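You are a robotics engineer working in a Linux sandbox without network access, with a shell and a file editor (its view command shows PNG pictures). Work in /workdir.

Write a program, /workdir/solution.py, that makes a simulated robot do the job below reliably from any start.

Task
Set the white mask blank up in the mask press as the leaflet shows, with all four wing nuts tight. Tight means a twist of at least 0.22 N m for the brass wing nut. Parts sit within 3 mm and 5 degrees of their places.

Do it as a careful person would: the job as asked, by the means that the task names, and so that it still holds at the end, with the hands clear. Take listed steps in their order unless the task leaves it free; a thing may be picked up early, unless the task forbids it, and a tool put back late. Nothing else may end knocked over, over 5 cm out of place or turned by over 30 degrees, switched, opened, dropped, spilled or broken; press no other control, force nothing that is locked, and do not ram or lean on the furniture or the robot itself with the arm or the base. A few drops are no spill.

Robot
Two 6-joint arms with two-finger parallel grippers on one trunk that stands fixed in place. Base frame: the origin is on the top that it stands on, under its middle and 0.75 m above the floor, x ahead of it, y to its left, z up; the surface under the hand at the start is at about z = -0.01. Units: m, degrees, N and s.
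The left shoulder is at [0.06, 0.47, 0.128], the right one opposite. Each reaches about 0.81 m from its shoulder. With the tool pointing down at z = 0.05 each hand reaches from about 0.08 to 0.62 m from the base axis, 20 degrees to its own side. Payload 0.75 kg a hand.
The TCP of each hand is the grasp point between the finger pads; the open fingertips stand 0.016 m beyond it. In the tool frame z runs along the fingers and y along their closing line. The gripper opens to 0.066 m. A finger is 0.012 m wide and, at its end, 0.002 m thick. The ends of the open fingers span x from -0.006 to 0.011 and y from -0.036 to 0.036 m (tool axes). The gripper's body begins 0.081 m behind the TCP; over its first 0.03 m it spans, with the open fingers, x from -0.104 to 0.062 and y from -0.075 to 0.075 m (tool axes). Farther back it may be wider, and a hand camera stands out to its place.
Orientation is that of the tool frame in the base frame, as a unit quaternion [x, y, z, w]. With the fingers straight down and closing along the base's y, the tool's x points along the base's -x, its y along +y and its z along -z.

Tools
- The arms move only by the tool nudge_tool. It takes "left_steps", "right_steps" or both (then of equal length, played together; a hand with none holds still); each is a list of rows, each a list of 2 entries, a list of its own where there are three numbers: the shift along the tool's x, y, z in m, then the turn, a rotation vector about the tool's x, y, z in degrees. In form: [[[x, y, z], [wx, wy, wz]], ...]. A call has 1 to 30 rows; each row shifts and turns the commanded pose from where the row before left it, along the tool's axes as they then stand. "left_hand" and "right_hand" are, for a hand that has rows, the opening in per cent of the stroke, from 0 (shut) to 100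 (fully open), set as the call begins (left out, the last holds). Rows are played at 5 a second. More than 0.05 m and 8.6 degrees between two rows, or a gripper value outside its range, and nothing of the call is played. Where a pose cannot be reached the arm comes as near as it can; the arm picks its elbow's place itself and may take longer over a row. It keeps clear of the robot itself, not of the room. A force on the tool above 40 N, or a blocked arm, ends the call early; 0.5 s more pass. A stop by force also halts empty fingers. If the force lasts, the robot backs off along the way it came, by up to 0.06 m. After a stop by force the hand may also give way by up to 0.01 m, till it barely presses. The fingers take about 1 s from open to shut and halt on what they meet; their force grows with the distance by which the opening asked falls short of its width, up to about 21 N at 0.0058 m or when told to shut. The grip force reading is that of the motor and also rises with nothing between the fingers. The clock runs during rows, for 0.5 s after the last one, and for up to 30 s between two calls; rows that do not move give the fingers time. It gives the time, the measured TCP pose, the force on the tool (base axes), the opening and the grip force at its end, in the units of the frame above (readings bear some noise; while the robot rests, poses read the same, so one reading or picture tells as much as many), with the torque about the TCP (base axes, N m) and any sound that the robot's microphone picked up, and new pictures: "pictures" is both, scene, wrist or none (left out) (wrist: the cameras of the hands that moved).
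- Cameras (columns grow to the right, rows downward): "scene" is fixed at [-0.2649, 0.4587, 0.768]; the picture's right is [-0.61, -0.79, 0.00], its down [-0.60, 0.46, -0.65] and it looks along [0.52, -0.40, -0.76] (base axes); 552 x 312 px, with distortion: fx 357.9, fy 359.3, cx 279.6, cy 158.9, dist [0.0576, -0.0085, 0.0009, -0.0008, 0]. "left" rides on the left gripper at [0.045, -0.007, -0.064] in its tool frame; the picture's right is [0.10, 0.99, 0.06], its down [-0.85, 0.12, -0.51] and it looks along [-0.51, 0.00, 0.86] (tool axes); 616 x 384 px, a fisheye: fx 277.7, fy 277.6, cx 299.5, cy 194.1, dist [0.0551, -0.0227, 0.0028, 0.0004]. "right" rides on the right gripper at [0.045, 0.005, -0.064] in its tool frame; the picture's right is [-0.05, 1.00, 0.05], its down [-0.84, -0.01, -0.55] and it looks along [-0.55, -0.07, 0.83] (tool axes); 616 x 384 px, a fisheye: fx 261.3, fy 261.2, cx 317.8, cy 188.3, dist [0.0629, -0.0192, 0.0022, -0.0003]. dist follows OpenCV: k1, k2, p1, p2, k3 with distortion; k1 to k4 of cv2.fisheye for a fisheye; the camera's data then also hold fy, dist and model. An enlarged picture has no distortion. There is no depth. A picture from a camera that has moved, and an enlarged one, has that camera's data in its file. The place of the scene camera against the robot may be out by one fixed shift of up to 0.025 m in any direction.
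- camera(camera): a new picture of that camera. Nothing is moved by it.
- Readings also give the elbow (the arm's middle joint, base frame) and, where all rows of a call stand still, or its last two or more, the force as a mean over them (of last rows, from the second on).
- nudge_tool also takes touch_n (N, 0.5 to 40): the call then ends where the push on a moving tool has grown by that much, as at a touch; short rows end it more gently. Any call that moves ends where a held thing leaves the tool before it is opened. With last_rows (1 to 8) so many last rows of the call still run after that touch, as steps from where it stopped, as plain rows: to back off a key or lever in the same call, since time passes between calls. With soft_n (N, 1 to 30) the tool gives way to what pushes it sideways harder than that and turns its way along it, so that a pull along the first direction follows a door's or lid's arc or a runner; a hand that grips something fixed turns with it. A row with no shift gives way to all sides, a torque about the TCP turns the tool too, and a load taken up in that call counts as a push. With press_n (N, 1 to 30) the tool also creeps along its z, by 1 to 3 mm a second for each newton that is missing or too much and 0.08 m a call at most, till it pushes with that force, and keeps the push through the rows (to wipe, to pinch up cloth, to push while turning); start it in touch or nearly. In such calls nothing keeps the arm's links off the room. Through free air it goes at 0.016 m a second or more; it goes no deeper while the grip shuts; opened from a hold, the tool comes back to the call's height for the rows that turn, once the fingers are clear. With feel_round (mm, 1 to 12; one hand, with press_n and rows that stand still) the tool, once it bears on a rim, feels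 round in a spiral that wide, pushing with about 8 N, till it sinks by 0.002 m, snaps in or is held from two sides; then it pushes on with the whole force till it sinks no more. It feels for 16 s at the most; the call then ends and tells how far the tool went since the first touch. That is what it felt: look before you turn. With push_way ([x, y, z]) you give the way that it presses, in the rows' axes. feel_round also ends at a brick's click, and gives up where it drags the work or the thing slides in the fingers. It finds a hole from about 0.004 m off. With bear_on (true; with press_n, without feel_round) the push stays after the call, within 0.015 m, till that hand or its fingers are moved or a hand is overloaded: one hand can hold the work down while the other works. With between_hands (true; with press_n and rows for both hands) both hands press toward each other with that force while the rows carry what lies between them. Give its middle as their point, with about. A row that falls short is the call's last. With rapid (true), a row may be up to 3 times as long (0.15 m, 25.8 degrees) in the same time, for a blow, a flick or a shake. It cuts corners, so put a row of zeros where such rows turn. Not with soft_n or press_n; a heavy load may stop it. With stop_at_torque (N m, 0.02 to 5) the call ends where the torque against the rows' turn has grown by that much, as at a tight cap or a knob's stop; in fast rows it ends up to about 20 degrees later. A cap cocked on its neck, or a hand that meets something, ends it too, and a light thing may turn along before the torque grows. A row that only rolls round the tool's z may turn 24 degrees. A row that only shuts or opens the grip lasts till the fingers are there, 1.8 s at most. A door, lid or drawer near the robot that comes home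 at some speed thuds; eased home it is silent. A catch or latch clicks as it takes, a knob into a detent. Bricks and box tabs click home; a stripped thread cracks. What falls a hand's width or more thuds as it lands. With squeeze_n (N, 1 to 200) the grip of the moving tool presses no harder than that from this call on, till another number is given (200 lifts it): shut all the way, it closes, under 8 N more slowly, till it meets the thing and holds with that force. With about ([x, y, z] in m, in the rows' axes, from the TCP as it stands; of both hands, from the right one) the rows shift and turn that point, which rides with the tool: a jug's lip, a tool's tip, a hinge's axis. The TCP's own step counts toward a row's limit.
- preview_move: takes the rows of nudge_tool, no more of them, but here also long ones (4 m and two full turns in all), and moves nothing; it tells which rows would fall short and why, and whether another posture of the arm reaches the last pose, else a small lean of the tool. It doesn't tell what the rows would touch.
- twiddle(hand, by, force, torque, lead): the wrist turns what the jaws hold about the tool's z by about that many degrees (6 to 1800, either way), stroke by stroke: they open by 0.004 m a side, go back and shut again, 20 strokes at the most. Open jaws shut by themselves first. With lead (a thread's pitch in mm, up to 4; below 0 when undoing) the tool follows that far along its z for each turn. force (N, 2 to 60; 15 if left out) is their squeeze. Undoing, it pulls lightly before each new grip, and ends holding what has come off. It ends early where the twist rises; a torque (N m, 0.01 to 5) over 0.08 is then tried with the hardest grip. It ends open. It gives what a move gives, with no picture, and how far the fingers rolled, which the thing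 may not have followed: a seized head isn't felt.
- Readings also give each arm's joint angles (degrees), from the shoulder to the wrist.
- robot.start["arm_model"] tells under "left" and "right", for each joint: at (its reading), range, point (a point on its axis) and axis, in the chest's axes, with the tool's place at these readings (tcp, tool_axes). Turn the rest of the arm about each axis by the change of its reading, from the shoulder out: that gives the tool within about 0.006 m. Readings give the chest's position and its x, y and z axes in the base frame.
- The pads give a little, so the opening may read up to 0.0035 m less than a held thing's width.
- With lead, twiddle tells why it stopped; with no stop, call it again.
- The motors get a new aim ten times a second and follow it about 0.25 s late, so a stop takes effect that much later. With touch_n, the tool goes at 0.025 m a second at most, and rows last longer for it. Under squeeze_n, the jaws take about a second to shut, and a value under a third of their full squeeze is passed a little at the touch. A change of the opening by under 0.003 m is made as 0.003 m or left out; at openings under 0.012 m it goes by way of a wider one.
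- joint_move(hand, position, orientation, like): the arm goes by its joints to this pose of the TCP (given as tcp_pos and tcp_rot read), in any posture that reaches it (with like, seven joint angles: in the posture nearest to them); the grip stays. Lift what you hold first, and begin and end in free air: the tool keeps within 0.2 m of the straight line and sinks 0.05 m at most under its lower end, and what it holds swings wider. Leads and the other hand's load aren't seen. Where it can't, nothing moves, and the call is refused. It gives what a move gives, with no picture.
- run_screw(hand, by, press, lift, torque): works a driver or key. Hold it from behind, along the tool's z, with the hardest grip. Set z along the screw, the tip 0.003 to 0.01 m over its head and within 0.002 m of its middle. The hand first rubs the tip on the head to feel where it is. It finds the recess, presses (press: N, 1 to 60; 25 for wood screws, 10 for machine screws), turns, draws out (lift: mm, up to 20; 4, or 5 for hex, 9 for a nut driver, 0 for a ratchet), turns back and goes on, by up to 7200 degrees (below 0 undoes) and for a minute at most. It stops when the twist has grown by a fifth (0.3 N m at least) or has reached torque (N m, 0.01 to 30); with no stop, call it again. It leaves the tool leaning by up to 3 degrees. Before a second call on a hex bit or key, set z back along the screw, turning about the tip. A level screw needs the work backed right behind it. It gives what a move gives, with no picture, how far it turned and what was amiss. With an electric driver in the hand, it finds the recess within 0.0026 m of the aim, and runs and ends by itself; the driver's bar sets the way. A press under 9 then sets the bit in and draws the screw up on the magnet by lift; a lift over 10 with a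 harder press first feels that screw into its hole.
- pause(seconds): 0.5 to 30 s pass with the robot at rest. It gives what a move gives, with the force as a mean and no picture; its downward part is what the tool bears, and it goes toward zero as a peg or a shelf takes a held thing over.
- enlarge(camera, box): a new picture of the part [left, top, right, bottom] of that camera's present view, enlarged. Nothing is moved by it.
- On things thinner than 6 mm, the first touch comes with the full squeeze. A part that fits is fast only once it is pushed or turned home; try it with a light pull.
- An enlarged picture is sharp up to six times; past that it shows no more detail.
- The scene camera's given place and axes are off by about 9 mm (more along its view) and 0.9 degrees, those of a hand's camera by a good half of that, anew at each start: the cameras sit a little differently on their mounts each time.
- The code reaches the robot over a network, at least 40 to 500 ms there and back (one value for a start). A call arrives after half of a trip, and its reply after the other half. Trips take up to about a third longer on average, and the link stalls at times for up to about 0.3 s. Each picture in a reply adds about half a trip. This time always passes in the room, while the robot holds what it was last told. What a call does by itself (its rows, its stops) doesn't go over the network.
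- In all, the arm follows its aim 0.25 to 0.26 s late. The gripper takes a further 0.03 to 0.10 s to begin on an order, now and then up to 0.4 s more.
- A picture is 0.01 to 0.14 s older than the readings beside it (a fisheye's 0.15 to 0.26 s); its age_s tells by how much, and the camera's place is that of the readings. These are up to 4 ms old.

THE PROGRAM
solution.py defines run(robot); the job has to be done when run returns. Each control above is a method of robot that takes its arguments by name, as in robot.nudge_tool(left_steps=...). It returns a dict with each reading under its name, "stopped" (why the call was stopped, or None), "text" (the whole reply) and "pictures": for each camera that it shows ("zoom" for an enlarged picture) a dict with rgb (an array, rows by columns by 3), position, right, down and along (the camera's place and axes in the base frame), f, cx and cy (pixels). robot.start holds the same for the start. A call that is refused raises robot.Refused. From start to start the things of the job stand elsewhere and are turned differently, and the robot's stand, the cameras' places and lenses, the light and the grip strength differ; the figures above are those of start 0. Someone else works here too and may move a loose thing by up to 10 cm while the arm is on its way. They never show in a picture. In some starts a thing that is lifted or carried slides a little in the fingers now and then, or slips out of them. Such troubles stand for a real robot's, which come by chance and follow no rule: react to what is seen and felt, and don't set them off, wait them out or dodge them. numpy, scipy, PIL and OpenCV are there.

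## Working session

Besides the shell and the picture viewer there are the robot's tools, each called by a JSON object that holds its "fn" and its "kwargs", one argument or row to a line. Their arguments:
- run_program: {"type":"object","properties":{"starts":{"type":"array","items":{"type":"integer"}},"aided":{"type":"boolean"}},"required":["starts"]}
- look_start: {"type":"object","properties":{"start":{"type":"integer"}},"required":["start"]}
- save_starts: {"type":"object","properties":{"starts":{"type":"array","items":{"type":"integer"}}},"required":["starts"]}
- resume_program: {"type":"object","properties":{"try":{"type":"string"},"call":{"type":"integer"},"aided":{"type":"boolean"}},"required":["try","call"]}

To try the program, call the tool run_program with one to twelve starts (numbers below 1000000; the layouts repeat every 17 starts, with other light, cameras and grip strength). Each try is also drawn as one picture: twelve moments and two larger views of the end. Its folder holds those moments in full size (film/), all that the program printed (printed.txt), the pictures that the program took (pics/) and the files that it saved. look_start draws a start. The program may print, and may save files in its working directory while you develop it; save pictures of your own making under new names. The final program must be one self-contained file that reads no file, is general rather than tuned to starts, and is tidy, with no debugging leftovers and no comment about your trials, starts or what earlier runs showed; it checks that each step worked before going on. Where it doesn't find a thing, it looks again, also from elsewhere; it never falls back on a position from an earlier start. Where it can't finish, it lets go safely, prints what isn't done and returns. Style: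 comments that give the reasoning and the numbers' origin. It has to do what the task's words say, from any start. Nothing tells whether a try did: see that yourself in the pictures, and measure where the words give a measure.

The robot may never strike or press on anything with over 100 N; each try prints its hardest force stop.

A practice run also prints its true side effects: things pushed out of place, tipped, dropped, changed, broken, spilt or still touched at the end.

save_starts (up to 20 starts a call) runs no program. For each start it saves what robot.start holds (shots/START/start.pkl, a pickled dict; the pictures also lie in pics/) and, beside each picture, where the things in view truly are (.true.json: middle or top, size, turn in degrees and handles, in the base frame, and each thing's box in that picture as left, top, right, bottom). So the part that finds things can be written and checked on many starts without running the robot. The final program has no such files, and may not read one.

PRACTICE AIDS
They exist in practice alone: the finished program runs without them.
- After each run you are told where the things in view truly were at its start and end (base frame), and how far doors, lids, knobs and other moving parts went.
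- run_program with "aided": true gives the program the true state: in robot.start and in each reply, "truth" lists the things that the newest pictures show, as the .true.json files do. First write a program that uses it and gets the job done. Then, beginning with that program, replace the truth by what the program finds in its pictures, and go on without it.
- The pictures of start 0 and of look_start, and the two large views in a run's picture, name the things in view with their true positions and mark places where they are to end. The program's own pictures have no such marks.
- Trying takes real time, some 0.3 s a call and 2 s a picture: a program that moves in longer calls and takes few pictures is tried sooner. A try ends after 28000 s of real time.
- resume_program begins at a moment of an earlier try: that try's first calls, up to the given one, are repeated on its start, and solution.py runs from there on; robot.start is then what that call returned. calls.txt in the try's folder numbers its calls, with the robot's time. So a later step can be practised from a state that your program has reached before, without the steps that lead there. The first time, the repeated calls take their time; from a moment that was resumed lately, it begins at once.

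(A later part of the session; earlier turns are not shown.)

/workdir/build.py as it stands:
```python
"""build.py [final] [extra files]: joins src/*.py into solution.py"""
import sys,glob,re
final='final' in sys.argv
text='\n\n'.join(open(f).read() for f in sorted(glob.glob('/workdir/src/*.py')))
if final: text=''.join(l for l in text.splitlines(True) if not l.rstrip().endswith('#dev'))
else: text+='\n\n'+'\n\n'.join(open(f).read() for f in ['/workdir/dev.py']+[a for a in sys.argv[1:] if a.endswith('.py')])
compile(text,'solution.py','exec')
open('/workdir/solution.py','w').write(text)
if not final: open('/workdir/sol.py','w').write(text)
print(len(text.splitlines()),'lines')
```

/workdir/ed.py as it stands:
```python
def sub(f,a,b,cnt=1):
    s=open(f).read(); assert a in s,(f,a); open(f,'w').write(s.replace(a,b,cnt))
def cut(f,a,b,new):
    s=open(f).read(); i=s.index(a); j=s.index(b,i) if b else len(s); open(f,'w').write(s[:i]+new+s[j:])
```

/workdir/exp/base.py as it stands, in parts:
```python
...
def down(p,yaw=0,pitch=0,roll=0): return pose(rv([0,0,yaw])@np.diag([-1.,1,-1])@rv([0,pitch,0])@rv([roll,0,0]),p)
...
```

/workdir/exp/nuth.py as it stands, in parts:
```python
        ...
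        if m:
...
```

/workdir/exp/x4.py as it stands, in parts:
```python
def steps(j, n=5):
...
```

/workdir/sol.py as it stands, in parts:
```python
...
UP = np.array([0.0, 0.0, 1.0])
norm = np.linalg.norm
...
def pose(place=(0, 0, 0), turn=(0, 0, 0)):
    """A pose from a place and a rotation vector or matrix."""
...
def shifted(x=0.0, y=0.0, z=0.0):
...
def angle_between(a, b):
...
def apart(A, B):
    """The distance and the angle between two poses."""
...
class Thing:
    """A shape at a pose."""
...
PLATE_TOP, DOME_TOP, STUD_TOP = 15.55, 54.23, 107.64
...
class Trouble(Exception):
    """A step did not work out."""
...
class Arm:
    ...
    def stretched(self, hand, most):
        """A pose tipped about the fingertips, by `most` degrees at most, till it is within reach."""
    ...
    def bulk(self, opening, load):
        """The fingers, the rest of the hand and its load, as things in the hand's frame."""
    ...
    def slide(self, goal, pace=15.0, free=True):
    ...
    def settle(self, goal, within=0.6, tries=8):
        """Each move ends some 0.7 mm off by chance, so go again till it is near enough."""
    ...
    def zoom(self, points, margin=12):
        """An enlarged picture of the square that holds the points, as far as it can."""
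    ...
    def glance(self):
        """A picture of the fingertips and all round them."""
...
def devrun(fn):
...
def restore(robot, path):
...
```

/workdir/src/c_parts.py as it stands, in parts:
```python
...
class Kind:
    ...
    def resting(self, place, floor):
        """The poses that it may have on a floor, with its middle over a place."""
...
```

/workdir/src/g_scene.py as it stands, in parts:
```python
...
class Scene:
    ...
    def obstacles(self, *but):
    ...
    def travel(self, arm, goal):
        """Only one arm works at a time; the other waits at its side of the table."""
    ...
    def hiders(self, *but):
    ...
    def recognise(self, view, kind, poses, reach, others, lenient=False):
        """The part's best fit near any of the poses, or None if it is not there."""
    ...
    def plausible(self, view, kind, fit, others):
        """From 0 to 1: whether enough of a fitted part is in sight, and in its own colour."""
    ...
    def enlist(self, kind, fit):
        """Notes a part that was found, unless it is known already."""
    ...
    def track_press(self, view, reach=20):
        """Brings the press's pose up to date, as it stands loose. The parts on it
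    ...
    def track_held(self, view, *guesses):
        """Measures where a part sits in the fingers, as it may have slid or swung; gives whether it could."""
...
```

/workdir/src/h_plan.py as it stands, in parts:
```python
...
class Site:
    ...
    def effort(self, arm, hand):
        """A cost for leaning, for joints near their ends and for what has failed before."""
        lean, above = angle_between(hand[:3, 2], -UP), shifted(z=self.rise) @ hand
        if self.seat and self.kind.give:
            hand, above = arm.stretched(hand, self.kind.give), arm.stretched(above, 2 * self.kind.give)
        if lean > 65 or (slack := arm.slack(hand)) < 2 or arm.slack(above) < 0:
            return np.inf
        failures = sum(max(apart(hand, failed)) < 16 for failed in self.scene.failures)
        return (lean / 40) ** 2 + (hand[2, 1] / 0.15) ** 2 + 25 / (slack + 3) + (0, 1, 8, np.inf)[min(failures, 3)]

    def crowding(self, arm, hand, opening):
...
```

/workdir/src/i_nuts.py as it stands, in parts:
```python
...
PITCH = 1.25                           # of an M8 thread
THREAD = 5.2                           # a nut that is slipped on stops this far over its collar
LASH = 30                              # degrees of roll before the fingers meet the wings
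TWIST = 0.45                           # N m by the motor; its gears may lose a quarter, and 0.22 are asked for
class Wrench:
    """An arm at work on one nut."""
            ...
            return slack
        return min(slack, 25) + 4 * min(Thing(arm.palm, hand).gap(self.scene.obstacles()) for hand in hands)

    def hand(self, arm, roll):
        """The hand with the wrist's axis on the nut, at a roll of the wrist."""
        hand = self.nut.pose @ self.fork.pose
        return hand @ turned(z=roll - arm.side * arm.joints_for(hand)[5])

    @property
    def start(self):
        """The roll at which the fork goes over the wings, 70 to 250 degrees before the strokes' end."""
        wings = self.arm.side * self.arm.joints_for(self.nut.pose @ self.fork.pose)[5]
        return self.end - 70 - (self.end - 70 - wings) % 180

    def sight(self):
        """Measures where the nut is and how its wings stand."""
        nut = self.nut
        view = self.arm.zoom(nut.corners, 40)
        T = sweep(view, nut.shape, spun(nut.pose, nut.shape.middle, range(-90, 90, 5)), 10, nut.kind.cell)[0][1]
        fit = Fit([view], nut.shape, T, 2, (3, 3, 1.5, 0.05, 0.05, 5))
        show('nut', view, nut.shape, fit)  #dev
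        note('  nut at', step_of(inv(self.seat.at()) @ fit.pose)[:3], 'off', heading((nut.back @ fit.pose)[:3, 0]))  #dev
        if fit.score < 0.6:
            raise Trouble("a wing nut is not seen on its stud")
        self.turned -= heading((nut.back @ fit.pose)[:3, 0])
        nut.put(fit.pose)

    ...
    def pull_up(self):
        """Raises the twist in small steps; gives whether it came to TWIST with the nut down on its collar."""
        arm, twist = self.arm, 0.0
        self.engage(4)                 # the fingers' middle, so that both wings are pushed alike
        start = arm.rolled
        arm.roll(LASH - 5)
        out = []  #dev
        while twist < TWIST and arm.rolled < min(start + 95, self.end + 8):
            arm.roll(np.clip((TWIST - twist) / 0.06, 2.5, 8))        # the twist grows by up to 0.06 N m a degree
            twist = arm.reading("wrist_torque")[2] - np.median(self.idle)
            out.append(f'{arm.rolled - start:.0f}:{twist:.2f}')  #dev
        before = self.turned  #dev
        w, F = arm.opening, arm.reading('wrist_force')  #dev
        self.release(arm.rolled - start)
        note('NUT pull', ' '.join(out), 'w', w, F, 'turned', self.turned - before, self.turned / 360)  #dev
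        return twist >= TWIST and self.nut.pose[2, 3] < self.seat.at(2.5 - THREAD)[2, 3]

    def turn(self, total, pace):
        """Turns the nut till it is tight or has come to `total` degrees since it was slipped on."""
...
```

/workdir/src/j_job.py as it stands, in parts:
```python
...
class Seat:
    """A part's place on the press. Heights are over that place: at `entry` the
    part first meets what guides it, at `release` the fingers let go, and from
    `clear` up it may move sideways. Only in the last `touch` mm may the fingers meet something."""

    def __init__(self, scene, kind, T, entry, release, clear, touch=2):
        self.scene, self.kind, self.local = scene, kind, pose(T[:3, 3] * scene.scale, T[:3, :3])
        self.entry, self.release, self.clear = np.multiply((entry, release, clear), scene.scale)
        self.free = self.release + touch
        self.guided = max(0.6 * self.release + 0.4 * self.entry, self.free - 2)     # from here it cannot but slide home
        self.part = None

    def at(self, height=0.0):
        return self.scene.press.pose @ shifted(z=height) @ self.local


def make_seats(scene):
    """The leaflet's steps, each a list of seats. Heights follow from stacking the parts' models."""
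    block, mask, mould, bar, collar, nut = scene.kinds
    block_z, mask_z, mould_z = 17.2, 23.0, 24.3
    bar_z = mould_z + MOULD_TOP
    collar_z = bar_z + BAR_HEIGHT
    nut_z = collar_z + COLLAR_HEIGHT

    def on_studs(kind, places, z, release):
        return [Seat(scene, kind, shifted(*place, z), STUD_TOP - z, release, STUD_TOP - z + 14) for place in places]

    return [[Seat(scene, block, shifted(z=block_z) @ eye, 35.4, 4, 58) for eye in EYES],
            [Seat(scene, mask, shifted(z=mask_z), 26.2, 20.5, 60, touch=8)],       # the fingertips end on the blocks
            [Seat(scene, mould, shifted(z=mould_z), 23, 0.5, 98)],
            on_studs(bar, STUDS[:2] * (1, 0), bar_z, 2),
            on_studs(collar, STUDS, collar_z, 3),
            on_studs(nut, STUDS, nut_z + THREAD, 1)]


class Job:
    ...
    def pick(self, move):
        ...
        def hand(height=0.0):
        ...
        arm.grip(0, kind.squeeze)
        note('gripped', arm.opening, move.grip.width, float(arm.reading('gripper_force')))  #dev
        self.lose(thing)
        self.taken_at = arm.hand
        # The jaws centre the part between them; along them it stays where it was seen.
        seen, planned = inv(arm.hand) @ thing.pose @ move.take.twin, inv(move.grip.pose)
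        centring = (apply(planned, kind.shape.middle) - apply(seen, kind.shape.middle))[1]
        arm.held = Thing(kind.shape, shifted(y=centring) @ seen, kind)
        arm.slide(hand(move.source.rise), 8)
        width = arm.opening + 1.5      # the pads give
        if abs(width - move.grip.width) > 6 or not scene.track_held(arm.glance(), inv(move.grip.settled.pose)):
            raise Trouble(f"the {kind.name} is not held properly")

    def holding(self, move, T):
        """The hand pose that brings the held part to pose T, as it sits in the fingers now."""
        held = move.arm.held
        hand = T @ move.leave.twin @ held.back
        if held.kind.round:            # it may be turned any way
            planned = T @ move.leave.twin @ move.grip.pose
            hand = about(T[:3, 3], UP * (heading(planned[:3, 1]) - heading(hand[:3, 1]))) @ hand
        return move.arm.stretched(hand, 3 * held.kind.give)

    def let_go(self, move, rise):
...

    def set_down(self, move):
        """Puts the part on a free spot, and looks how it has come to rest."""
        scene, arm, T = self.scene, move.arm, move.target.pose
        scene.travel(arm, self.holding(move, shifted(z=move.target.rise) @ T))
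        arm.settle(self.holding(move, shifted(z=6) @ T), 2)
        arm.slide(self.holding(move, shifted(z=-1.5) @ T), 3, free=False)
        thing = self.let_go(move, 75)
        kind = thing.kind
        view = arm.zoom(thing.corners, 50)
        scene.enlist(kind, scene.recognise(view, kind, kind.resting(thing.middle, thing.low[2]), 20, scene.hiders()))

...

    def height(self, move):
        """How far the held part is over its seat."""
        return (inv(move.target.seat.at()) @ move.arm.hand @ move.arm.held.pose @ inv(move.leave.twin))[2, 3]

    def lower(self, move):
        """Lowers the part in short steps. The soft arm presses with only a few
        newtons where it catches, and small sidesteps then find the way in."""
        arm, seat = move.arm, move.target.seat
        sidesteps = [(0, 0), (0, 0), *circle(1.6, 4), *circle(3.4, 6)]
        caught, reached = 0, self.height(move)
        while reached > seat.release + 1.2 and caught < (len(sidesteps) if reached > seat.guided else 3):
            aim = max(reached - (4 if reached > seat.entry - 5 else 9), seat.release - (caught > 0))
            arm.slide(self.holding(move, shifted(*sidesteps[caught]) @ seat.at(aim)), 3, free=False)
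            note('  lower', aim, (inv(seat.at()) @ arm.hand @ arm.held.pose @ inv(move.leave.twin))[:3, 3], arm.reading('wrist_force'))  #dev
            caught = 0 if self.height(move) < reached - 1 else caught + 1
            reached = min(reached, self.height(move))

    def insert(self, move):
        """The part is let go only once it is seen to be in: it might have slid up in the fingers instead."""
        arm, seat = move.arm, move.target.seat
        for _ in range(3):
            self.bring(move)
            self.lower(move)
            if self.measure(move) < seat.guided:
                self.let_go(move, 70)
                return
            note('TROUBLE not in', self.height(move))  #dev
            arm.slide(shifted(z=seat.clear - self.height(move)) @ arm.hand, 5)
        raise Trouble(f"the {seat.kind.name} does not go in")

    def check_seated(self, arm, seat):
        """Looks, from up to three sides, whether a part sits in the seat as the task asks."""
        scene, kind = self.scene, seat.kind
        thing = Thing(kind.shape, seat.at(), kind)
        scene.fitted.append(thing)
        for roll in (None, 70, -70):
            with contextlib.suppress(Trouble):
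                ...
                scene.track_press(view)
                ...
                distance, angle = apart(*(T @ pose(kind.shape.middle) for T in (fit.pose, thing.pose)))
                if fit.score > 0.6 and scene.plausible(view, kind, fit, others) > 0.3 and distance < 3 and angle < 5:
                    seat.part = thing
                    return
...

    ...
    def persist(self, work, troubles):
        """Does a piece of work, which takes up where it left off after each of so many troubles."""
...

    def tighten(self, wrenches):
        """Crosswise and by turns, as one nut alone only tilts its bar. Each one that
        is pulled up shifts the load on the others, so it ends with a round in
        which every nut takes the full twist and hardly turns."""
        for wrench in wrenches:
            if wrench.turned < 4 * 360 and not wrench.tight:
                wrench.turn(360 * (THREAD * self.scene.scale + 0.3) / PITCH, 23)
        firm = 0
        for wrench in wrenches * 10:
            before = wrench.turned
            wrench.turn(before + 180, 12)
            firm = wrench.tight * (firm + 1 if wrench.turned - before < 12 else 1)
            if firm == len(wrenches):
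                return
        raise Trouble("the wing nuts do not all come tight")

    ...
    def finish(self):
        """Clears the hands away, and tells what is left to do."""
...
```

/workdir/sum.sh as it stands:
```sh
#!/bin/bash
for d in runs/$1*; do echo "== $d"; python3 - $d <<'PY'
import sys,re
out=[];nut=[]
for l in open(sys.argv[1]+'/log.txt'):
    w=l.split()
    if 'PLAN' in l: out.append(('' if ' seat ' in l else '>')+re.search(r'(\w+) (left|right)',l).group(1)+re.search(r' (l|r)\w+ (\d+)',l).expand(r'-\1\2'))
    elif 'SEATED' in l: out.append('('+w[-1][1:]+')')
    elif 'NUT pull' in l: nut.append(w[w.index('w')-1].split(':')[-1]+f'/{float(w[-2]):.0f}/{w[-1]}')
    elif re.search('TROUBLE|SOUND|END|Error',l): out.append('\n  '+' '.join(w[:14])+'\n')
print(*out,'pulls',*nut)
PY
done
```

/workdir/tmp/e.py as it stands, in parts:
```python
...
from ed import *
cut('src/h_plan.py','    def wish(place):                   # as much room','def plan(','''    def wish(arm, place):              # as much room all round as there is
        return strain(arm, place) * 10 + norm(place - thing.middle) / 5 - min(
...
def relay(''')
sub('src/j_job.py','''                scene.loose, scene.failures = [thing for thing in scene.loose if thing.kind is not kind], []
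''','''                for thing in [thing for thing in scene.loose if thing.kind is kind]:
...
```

View /workdir/runs/042_start57/m.jpg

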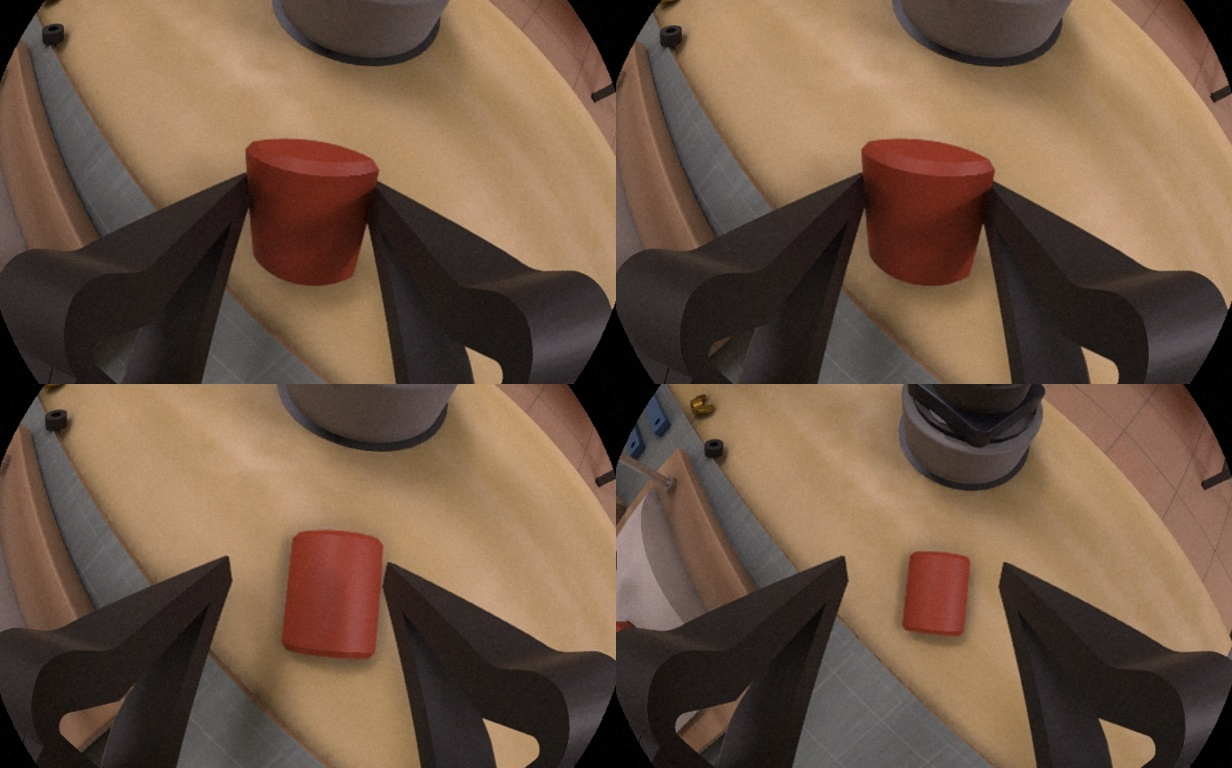

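```bash
cd /workdir && python3 - <<'E'
from ed import *
j='src/j_job.py';i='src/i_nuts.py';h='src/h_plan.py'
sub(j,'''        arm.slide(hand(move.source.rise), 8)
''','''        arm.slide(arm.stretched(hand(move.source.rise), 8), 8)
''')
sub(j,'stretched(hand, 3 * held.kind.give)','stretched(hand, max(4, 3 * held.kind.give))')
cut(j,'    def set_down(self, move):','    def height(self, move):','''    def check_held(self, move):
        view = move.arm.glance()
        if not self.scene.track_held(view):
            raise Trouble(f"the {move.source.kind.name} has slipped")
        return view

    def check_room(self, move, T):
        """A part that has swung in the fingers needs another pose of the hand than was planned."""
        fingers, palm = (Thing(part.shape, self.holding(move, T)) for part in move.arm.bulk(move.arm.opening, None))
        if min(palm.gap(self.scene.obstacles()), min(fingers.low[2], palm.low[2]) - move.target.floor) < -2:
            raise Trouble(f"the {move.source.kind.name} has swung so far that the hand would meet something")

    def set_down(self, move):
        """Puts the part on a free spot, and looks how it has come to rest."""
        scene, arm, T = self.scene, move.arm, move.target.pose
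        scene.travel(arm, self.holding(move, shifted(z=move.target.rise) @ T))
        self.check_held(move)
        self.check_room(move, T)
        arm.settle(self.holding(move, shifted(z=6) @ T), 2)
        arm.slide(self.holding(move, shifted(z=-1.5) @ T), 3, free=False)
        thing = self.let_go(move, 75)
        kind = thing.kind
        view = arm.zoom(thing.corners, 50)
        scene.enlist(kind, scene.recognise(view, kind, kind.resting(thing.middle, thing.low[2]), 20, scene.hiders()))

    def measure(self, move):
        """Sees the held part and the press in one picture; gives how far the part is over its seat."""
        self.scene.track_press(self.check_held(move))
        return self.height(move)

    def bring(self, move):
        """Carries the part to just over its seat, measuring twice on the way down."""
        arm, seat = move.arm, move.target.seat
        self.scene.travel(arm, self.holding(move, seat.at(seat.clear)))
        for height, within in ((6, 1.5), (2.5, 0.6)):
            self.measure(move)
            self.check_room(move, seat.at(seat.free))
            arm.settle(self.holding(move, seat.at(seat.entry + height)), within)

''')
sub(j,'''        newtons where it catches, and small sidesteps then find the way in."""
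''','''        newtons where it catches, and small sidesteps then find the way in. The
        part is eased up for each of them, or friction would keep it where it is."""
''')
sub(j,'''            arm.slide(self.holding(move, shifted(*sidesteps[caught]) @ seat.at(aim)), 3, free=False)
''','''            for height in [reached + 1] * (caught > 1) + [aim]:
                arm.slide(self.holding(move, shifted(*sidesteps[caught]) @ seat.at(height)), 3, free=False)
''')
sub(j,'''            arm.slide(shifted(z=seat.clear - self.height(move)) @ arm.hand, 5)
''','''            arm.slide(arm.stretched(shifted(z=seat.clear - self.height(move)) @ arm.hand, 8), 5)
''')
cut(j,'    def tighten(self, wrenches):','        firm = 0','''    def tighten(self, wrenches):
        """Crosswise and by turns: a nut that bears on its bar alone levers the other end
        up seven times as far. So all four threads are started first, and then the nuts
        are run to just over their collars. Each one that is pulled up shifts the load on
        the others, so it ends with a round in which all take the full twist and hardly turn."""
        for wrench in wrenches:
            if wrench.turned < 630 and not wrench.tight:
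                wrench.turn(720, 23)
        for wrench in wrenches:
            if wrench.gap > SHORT + PITCH / 2 and not wrench.tight:
                wrench.turn(wrench.turned + 360 * (wrench.gap - SHORT) / PITCH, 23)
        if max(wrench.gap for wrench in wrenches) > SHORT + 2 * PITCH:
            raise Trouble("a wing nut does not run down its stud")
''')
sub(i,'''THREAD = 5.2                           # a nut that is slipped on stops this far over its collar
''','''THREAD = 5.2                           # a nut that is slipped on stops at least this far over its collar
SHORT = 2.0                            # mm from tight; the stack is pressed together in the last one
''')
sub(i,'''    def sight(self):
''','''    @property
    def gap(self):
        """How far the nut was last seen over its place."""
        return self.nut.pose[2, 3] - self.seat.at(-THREAD * self.scene.scale)[2, 3]

    def sight(self):
''')
sub(i,'''self.nut.pose[2, 3] < self.seat.at(2.5 - THREAD)[2, 3]''','''self.gap < SHORT + 0.5''')
sub(h,'''        """A cost for leaning, for joints near their ends and for what has failed before."""
        lean, above = angle_between(hand[:3, 2], -UP), shifted(z=self.rise) @ hand
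''','''        """A cost for leaning, for tipping the part, for joints near their ends and for what has failed before."""
        lean, square, above = angle_between(hand[:3, 2], -UP), hand, shifted(z=self.rise) @ hand
''')
sub(h,'''        return (lean / 40) ** 2 + (hand[2, 1] / 0.15) ** 2 + 25 / (slack + 3) + (0, 1, 8, np.inf)[min(failures, 3)]
''','''        return ((lean / 40) ** 2 + (hand[2, 1] / 0.15) ** 2 + (apart(hand, square)[1] / 1.3) ** 2
                + 25 / (slack + 3) + (0, 1, 8, np.inf)[min(failures, 3)])
''')
E
python3 build.py; timeout 500 ./py exp/plans.py 0 1 6 11 13; grep -h "SEATED wing" runs/04[01]*/log.txt | awk -F'[][]' '{split($2,a," "); printf "%s ", a[3]}'; cat exp/x22.py; ls runs/041_start50/cp* runs/041_start43/cp* runs/041_start62/cp* | tr '\n' ' ' | sed 's/runs.041_//g'
```

```text
2167 lines
1 8s/2 pv70 r1 l2 | l3 | r1 | r1 r2 | l1 l1 r4 l6 | l1 r2 l3 r5 |
6 37s/21 pv1208 l1 >l11 >l9 r1 | l3 | r1 | r1 r2 | l1 l2 l4 r7 | l1 l2 l5 >r11 r8 |
11 12s/3 pv227 l2 >l13 l3 | >l3 r2 | r1 | r1 r2 | l1 l2 r2 r7 | l1 r1 l2 >l9 r1 |
13 8s/2 pv234 l1 r2 | l3 | r1 | r1 r2 | l1 l1 r2 l6 | l1 l2 r2 l7 |
2.6 0.93 0.78 0.52 1.68 -1.91 1.59 -0.75 -0.73 -0.07 -0.31 1.22 0.94 0.9 0.74 1.87 1.59 1.21 0.85 1.04 0.78 0.7 0.01 2.33 1.19 1.78 3.07 2.22 0.56 -0.07 -0.51 -0.62 0.28 0.79 0.83 1.02 -0.39 -0.3 -1.7 -1.31 3.13 2.73 1.57 1.92 1.5 2.09 1.03 1.83 2.01 1.76 2.99 1.31 2.17 1.68 0.6 1.54 -0.04 0.19 0.02 0.58 -0.12 def x22(robot):
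    j = restore(robot, '/workdir/runs/030_start35/cp659.pkl'); s = j.scene; j.steps = make_seats(s)
    for seats in j.steps:
        for x in seats: x.part = next((t for t in s.fitted if norm(t.pose[:2, 3] - x.at()[:2, 3]) < 4 and t.kind is x.kind), None)
    j.persist(partial(j.fill, j.steps[-1]), 3)
run = devrun(x22)
start43/cp1006.pkl start43/cp102.pkl start43/cp1072.pkl start43/cp144.pkl start43/cp178.pkl start43/cp217.pkl start43/cp258.pkl start43/cp377.pkl start43/cp422.pkl start43/cp464.pkl start43/cp515.pkl start43/cp555.pkl start43/cp635.pkl start43/cp859.pkl start43/cp902.pkl start43/cp946.pkl start50/cp140.pkl start50/cp179.pkl start50/cp233.pkl start50/cp274.pkl start50/cp309.pkl start50/cp348.pkl start50/cp404.pkl start50/cp458.pkl start50/cp544.pkl start50/cp633.pkl start50/cp671.pkl start50/cp702.pkl start50/cp734.pkl start50/cp772.pkl start50/cp99.pkl start62/cp108.pkl start62/cp1096.pkl start62/cp145.pkl start62/cp212.pkl start62/cp276.pkl start62/cp344.pkl start62/cp380.pkl start62/cp433.pkl start62/cp508.pkl start62/cp554.pkl start62/cp595.pkl start62/cp633.pkl start62/cp709.pkl start62/cp745.pkl start62/cp782.pkl start62/cp824.pkl 
```

```bash
cd /workdir && python3 - <<'E'
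from ed import *
j='src/j_job.py';i='src/i_nuts.py'
sub(i,'''THREAD = 5.2                           # a nut that is slipped on stops at least this far over its collar''','''THREAD = 6.5                           # a nut that is slipped on stops this far over its collar, give or take 1.5''')
sub(j,'''    `clear` up it may move sideways. Only in the last `touch` mm may the fingers meet something."""

    def __init__(self, scene, kind, T, entry, release, clear, touch=2):
''','''    `clear` up it may move sideways. Only in the last `touch` mm may the fingers
    meet something. The part has to come to rest `within` so many mm of the place."""

    def __init__(self, scene, kind, T, entry, release, clear, touch=2, within=3):
''')
sub(j,'''        self.part = None

''','''        self.within, self.part = within, None

''')
sub(j,'''    def on_studs(kind, places, z, release):
        return [Seat(scene, kind, shifted(*place, z), STUD_TOP - z, release, STUD_TOP - z + 14) for place in places]
''','''    def on_studs(kind, places, z, release, **more):
        entry = STUD_TOP - z
        return [Seat(scene, kind, shifted(*place, z), entry, release, entry + 14, **more) for place in places]
''')
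sub(j,'nut_z + THREAD, 1)]','nut_z + THREAD, 0.5, within=4.5)]')
sub(j,'''                if fit.score > 0.6 and scene.plausible(view, kind, fit, others) > 0.3 and distance < 3 and angle < 5:
''','''                seen = fit.score > 0.6 and scene.plausible(view, kind, fit, others) > 0.3
                if seen and distance < seat.within and angle < 5:
''')
E
cat > exp/x23.py <<'E'
def x23(robot):
    j = restore(robot, '/workdir/runs/041_start50/cp633.pkl'); s = j.scene; j.steps = make_seats(s)
    for seats in j.steps:
        for x in seats: x.part = next((t for t in s.fitted if norm(t.pose[:2, 3] - x.at()[:2, 3]) < 4 and t.kind is x.kind), None)
    j.persist(partial(j.fill, j.steps[-1]), 3)
    wrenches = [Wrench(s, j.steps[-1][k]) for k in (0, 2, 1, 3)]
    j.persist(partial(j.tighten, wrenches), 8); j.tight = True; j.finish()
run = devrun(x23)
E
python3 build.py exp/x23.py
```

```text
2180 lines
```

{"fn": "resume_program", "kwargs": {
  "try": "041_start50",
  "call": 633
}}

```text
start 50: the program ran to its end; ended at 1963 s after 907 calls; force stops 0; side effects: none; picture: runs/043_start50/film.png
truly, at the start (base frame, m): mask press middle [0.285, -0.052, 0.058], turned -85.0 degrees; red eye block middle [0.209, 0.091, 0.029], turned -40.0 degrees; red eye block middle [0.272, 0.114, 0.029], turned 67.0 degrees; white mask blank middle [0.347, 0.213, 0.026], turned 84.0 degrees; wooden top mould middle [0.401, -0.363, 0.034], turned -62.0 degrees; blue clamp bar middle [0.287, -0.314, 0.009], turned -164.0 degrees; blue clamp bar middle [0.235, -0.324, 0.009], turned -167.0 degrees; black collar middle [0.17, 0.354, 0.0], turned 147.0 degrees; black collar middle [0.219, 0.355, 0.0], turned -120.0 degrees; black collar middle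 [0.141, 0.237, 0.0], turned 26.0 degrees; black collar middle [0.26, 0.312, 0.008], turned 137.0 degrees; brass wing nut middle [0.198, 0.19, 0.014], turned 161.0 degrees; brass wing nut middle [0.342, 0.35, 0.007], turned -66.0 degrees; brass wing nut middle [0.238, 0.266, 0.014], turned -134.0 degrees; brass wing nut middle [0.181, -0.197, 0.005], turned -98.0 degrees; press project board middle [0.306, -0.05, 0.0], turned -85.0 degrees
truly, at the end (base frame, m): mask press middle [0.283, -0.052, 0.058], turned -85.0 degrees; red eye block middle [0.277, -0.016, 0.048], turned -95.0 degrees; red eye block middle [0.283, -0.089, 0.048], turned 107.0 degrees; white mask blank middle [0.287, -0.052, 0.051], turned -85.0 degrees; wooden top mould middle [0.283, -0.053, 0.066], turned -85.0 degrees; blue clamp bar middle [0.29, -0.128, 0.086], turned 95.0 degrees; blue clamp bar middle [0.278, 0.023, 0.086], turned -85.0 degrees; black collar middle [0.223, -0.133, 0.096], turned -79.0 degrees; black collar middle [0.345, 0.029, 0.096], turned -33.0 degrees; black collar middle [0.358, -0.121, 0.096], turned -83.0 degrees; black collar middle [0.209, 0.017, 0.096], turned -152.0 degrees; brass wing nut middle [0.209, 0.017, 0.111], turned 25.0 degrees; brass wing nut middle [0.222, -0.133, 0.111], turned -39.0 degrees; brass wing nut middle [0.344, 0.029, 0.111], turned 8.0 degrees; brass wing nut middle [0.358, -0.121, 0.111], turned 132.0 degrees; purple ribbon reel middle [0.193, -0.802, 0.003], turned -85.0 degrees
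The mask is in the press and all four wing nuts are tight.
```

```bash
cd /workdir && ./sum.sh 043 | grep -v '^ $' | cut -c1-400; ./py exp/nuth.py 043; grep -E "SEATED|lower" runs/043_start50/log.txt | awk '{ $1=""; print }' | cut -c1-90; python3 build.py
```

```text
== runs/043_start50
nut-l1 (.79) nut-l1 (.85) nut-l4 (.79) nut-r6 (.87) 
  2323s c1540 END cpu 19.09
 pulls 0.46/20/4.24 0.50/15/4.36 0.47/0/4.39 0.48/7/4.19 0.63/0/4.24 0.54/3/4.37 0.87/2/4.40
043_start50 0.000 -0.6 -2.5 -3.9 -4.1 -5.4 n22 | -0.7 -2.7 -3.7 -5.1 -6.0 n17 | -1.4 -2.8 -4.6 -4.5 -5.9 n18 | -0.5 -2.3 -3.7 -4.4 -5.7 n20
 c659 lower 4.70 [ 0.15 -0.15 3.51] [ 1.5 -4.5 3. ]
 c660 lower 0.50 [ 0.02 -0.01 0.44] [ 0.8 -1.8 4.6]
 c667 SEATED wing nut [ 0.14 -0.16 -1.69 0.19 -0.14 -0.31] 0.79
 c695 lower 5.00 [-0.14 -0.1 3.7 ] [ 1.9 -2.6 3.7]
 c696 lower 0.50 [-0. -0.11 0.4 ] [ 5.3 -7.3 3.9]
 c703 SEATED wing nut [-0.2 -0.73 -1.25 -0.25 0.44 0.14] 0.85
 c732 lower 4.52 [0.18 0.37 7.69] [-1.7 4. 1.7]
 c733 lower 3.69 [1.03 0.92 7.56] [ 3.1 -6.9 3. ]
 c735 lower 3.56 [0.74 1.13 5.69] [ 8.5 -21.7 2. ]
 c736 lower 1.69 [0.99 0.71 5.65] [ 9. -22.4 3.4]
 c737 lower 1.65 [1.95 0.37 5.66] [ 5.5 -13.9 9.6]
 c739 lower 1.65 [-0.01 1.34 5.39] [-5.1 12.6 0.6]
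 c741 lower 1.39 [-0.02 0.39 4.78] [ 6.8 -15.9 2.2]
 c743 lower 0.78 [0.51 0.2 5.03] [ 7.8 -17.7 6.8]
 c745 lower 0.78 [ 0.28 -0.17 -0.9 ] [ 3.4 -7.2 3.4]
 c752 SEATED wing nut [ 0.3 0.42 -2.6 0.68 -0.33 -0.48] 0.79
 c783 lower 3.74 [-0.14 0.48 4.41] [0.4 1.6 4.5]
 c784 lower 0.50 [0.02 0.69 1.32] [2.3 1. 5. ]
 c791 SEATED wing nut [-0.13 0.17 -2.33 -0. 0.37 0. ] 0.87
2170 lines
```

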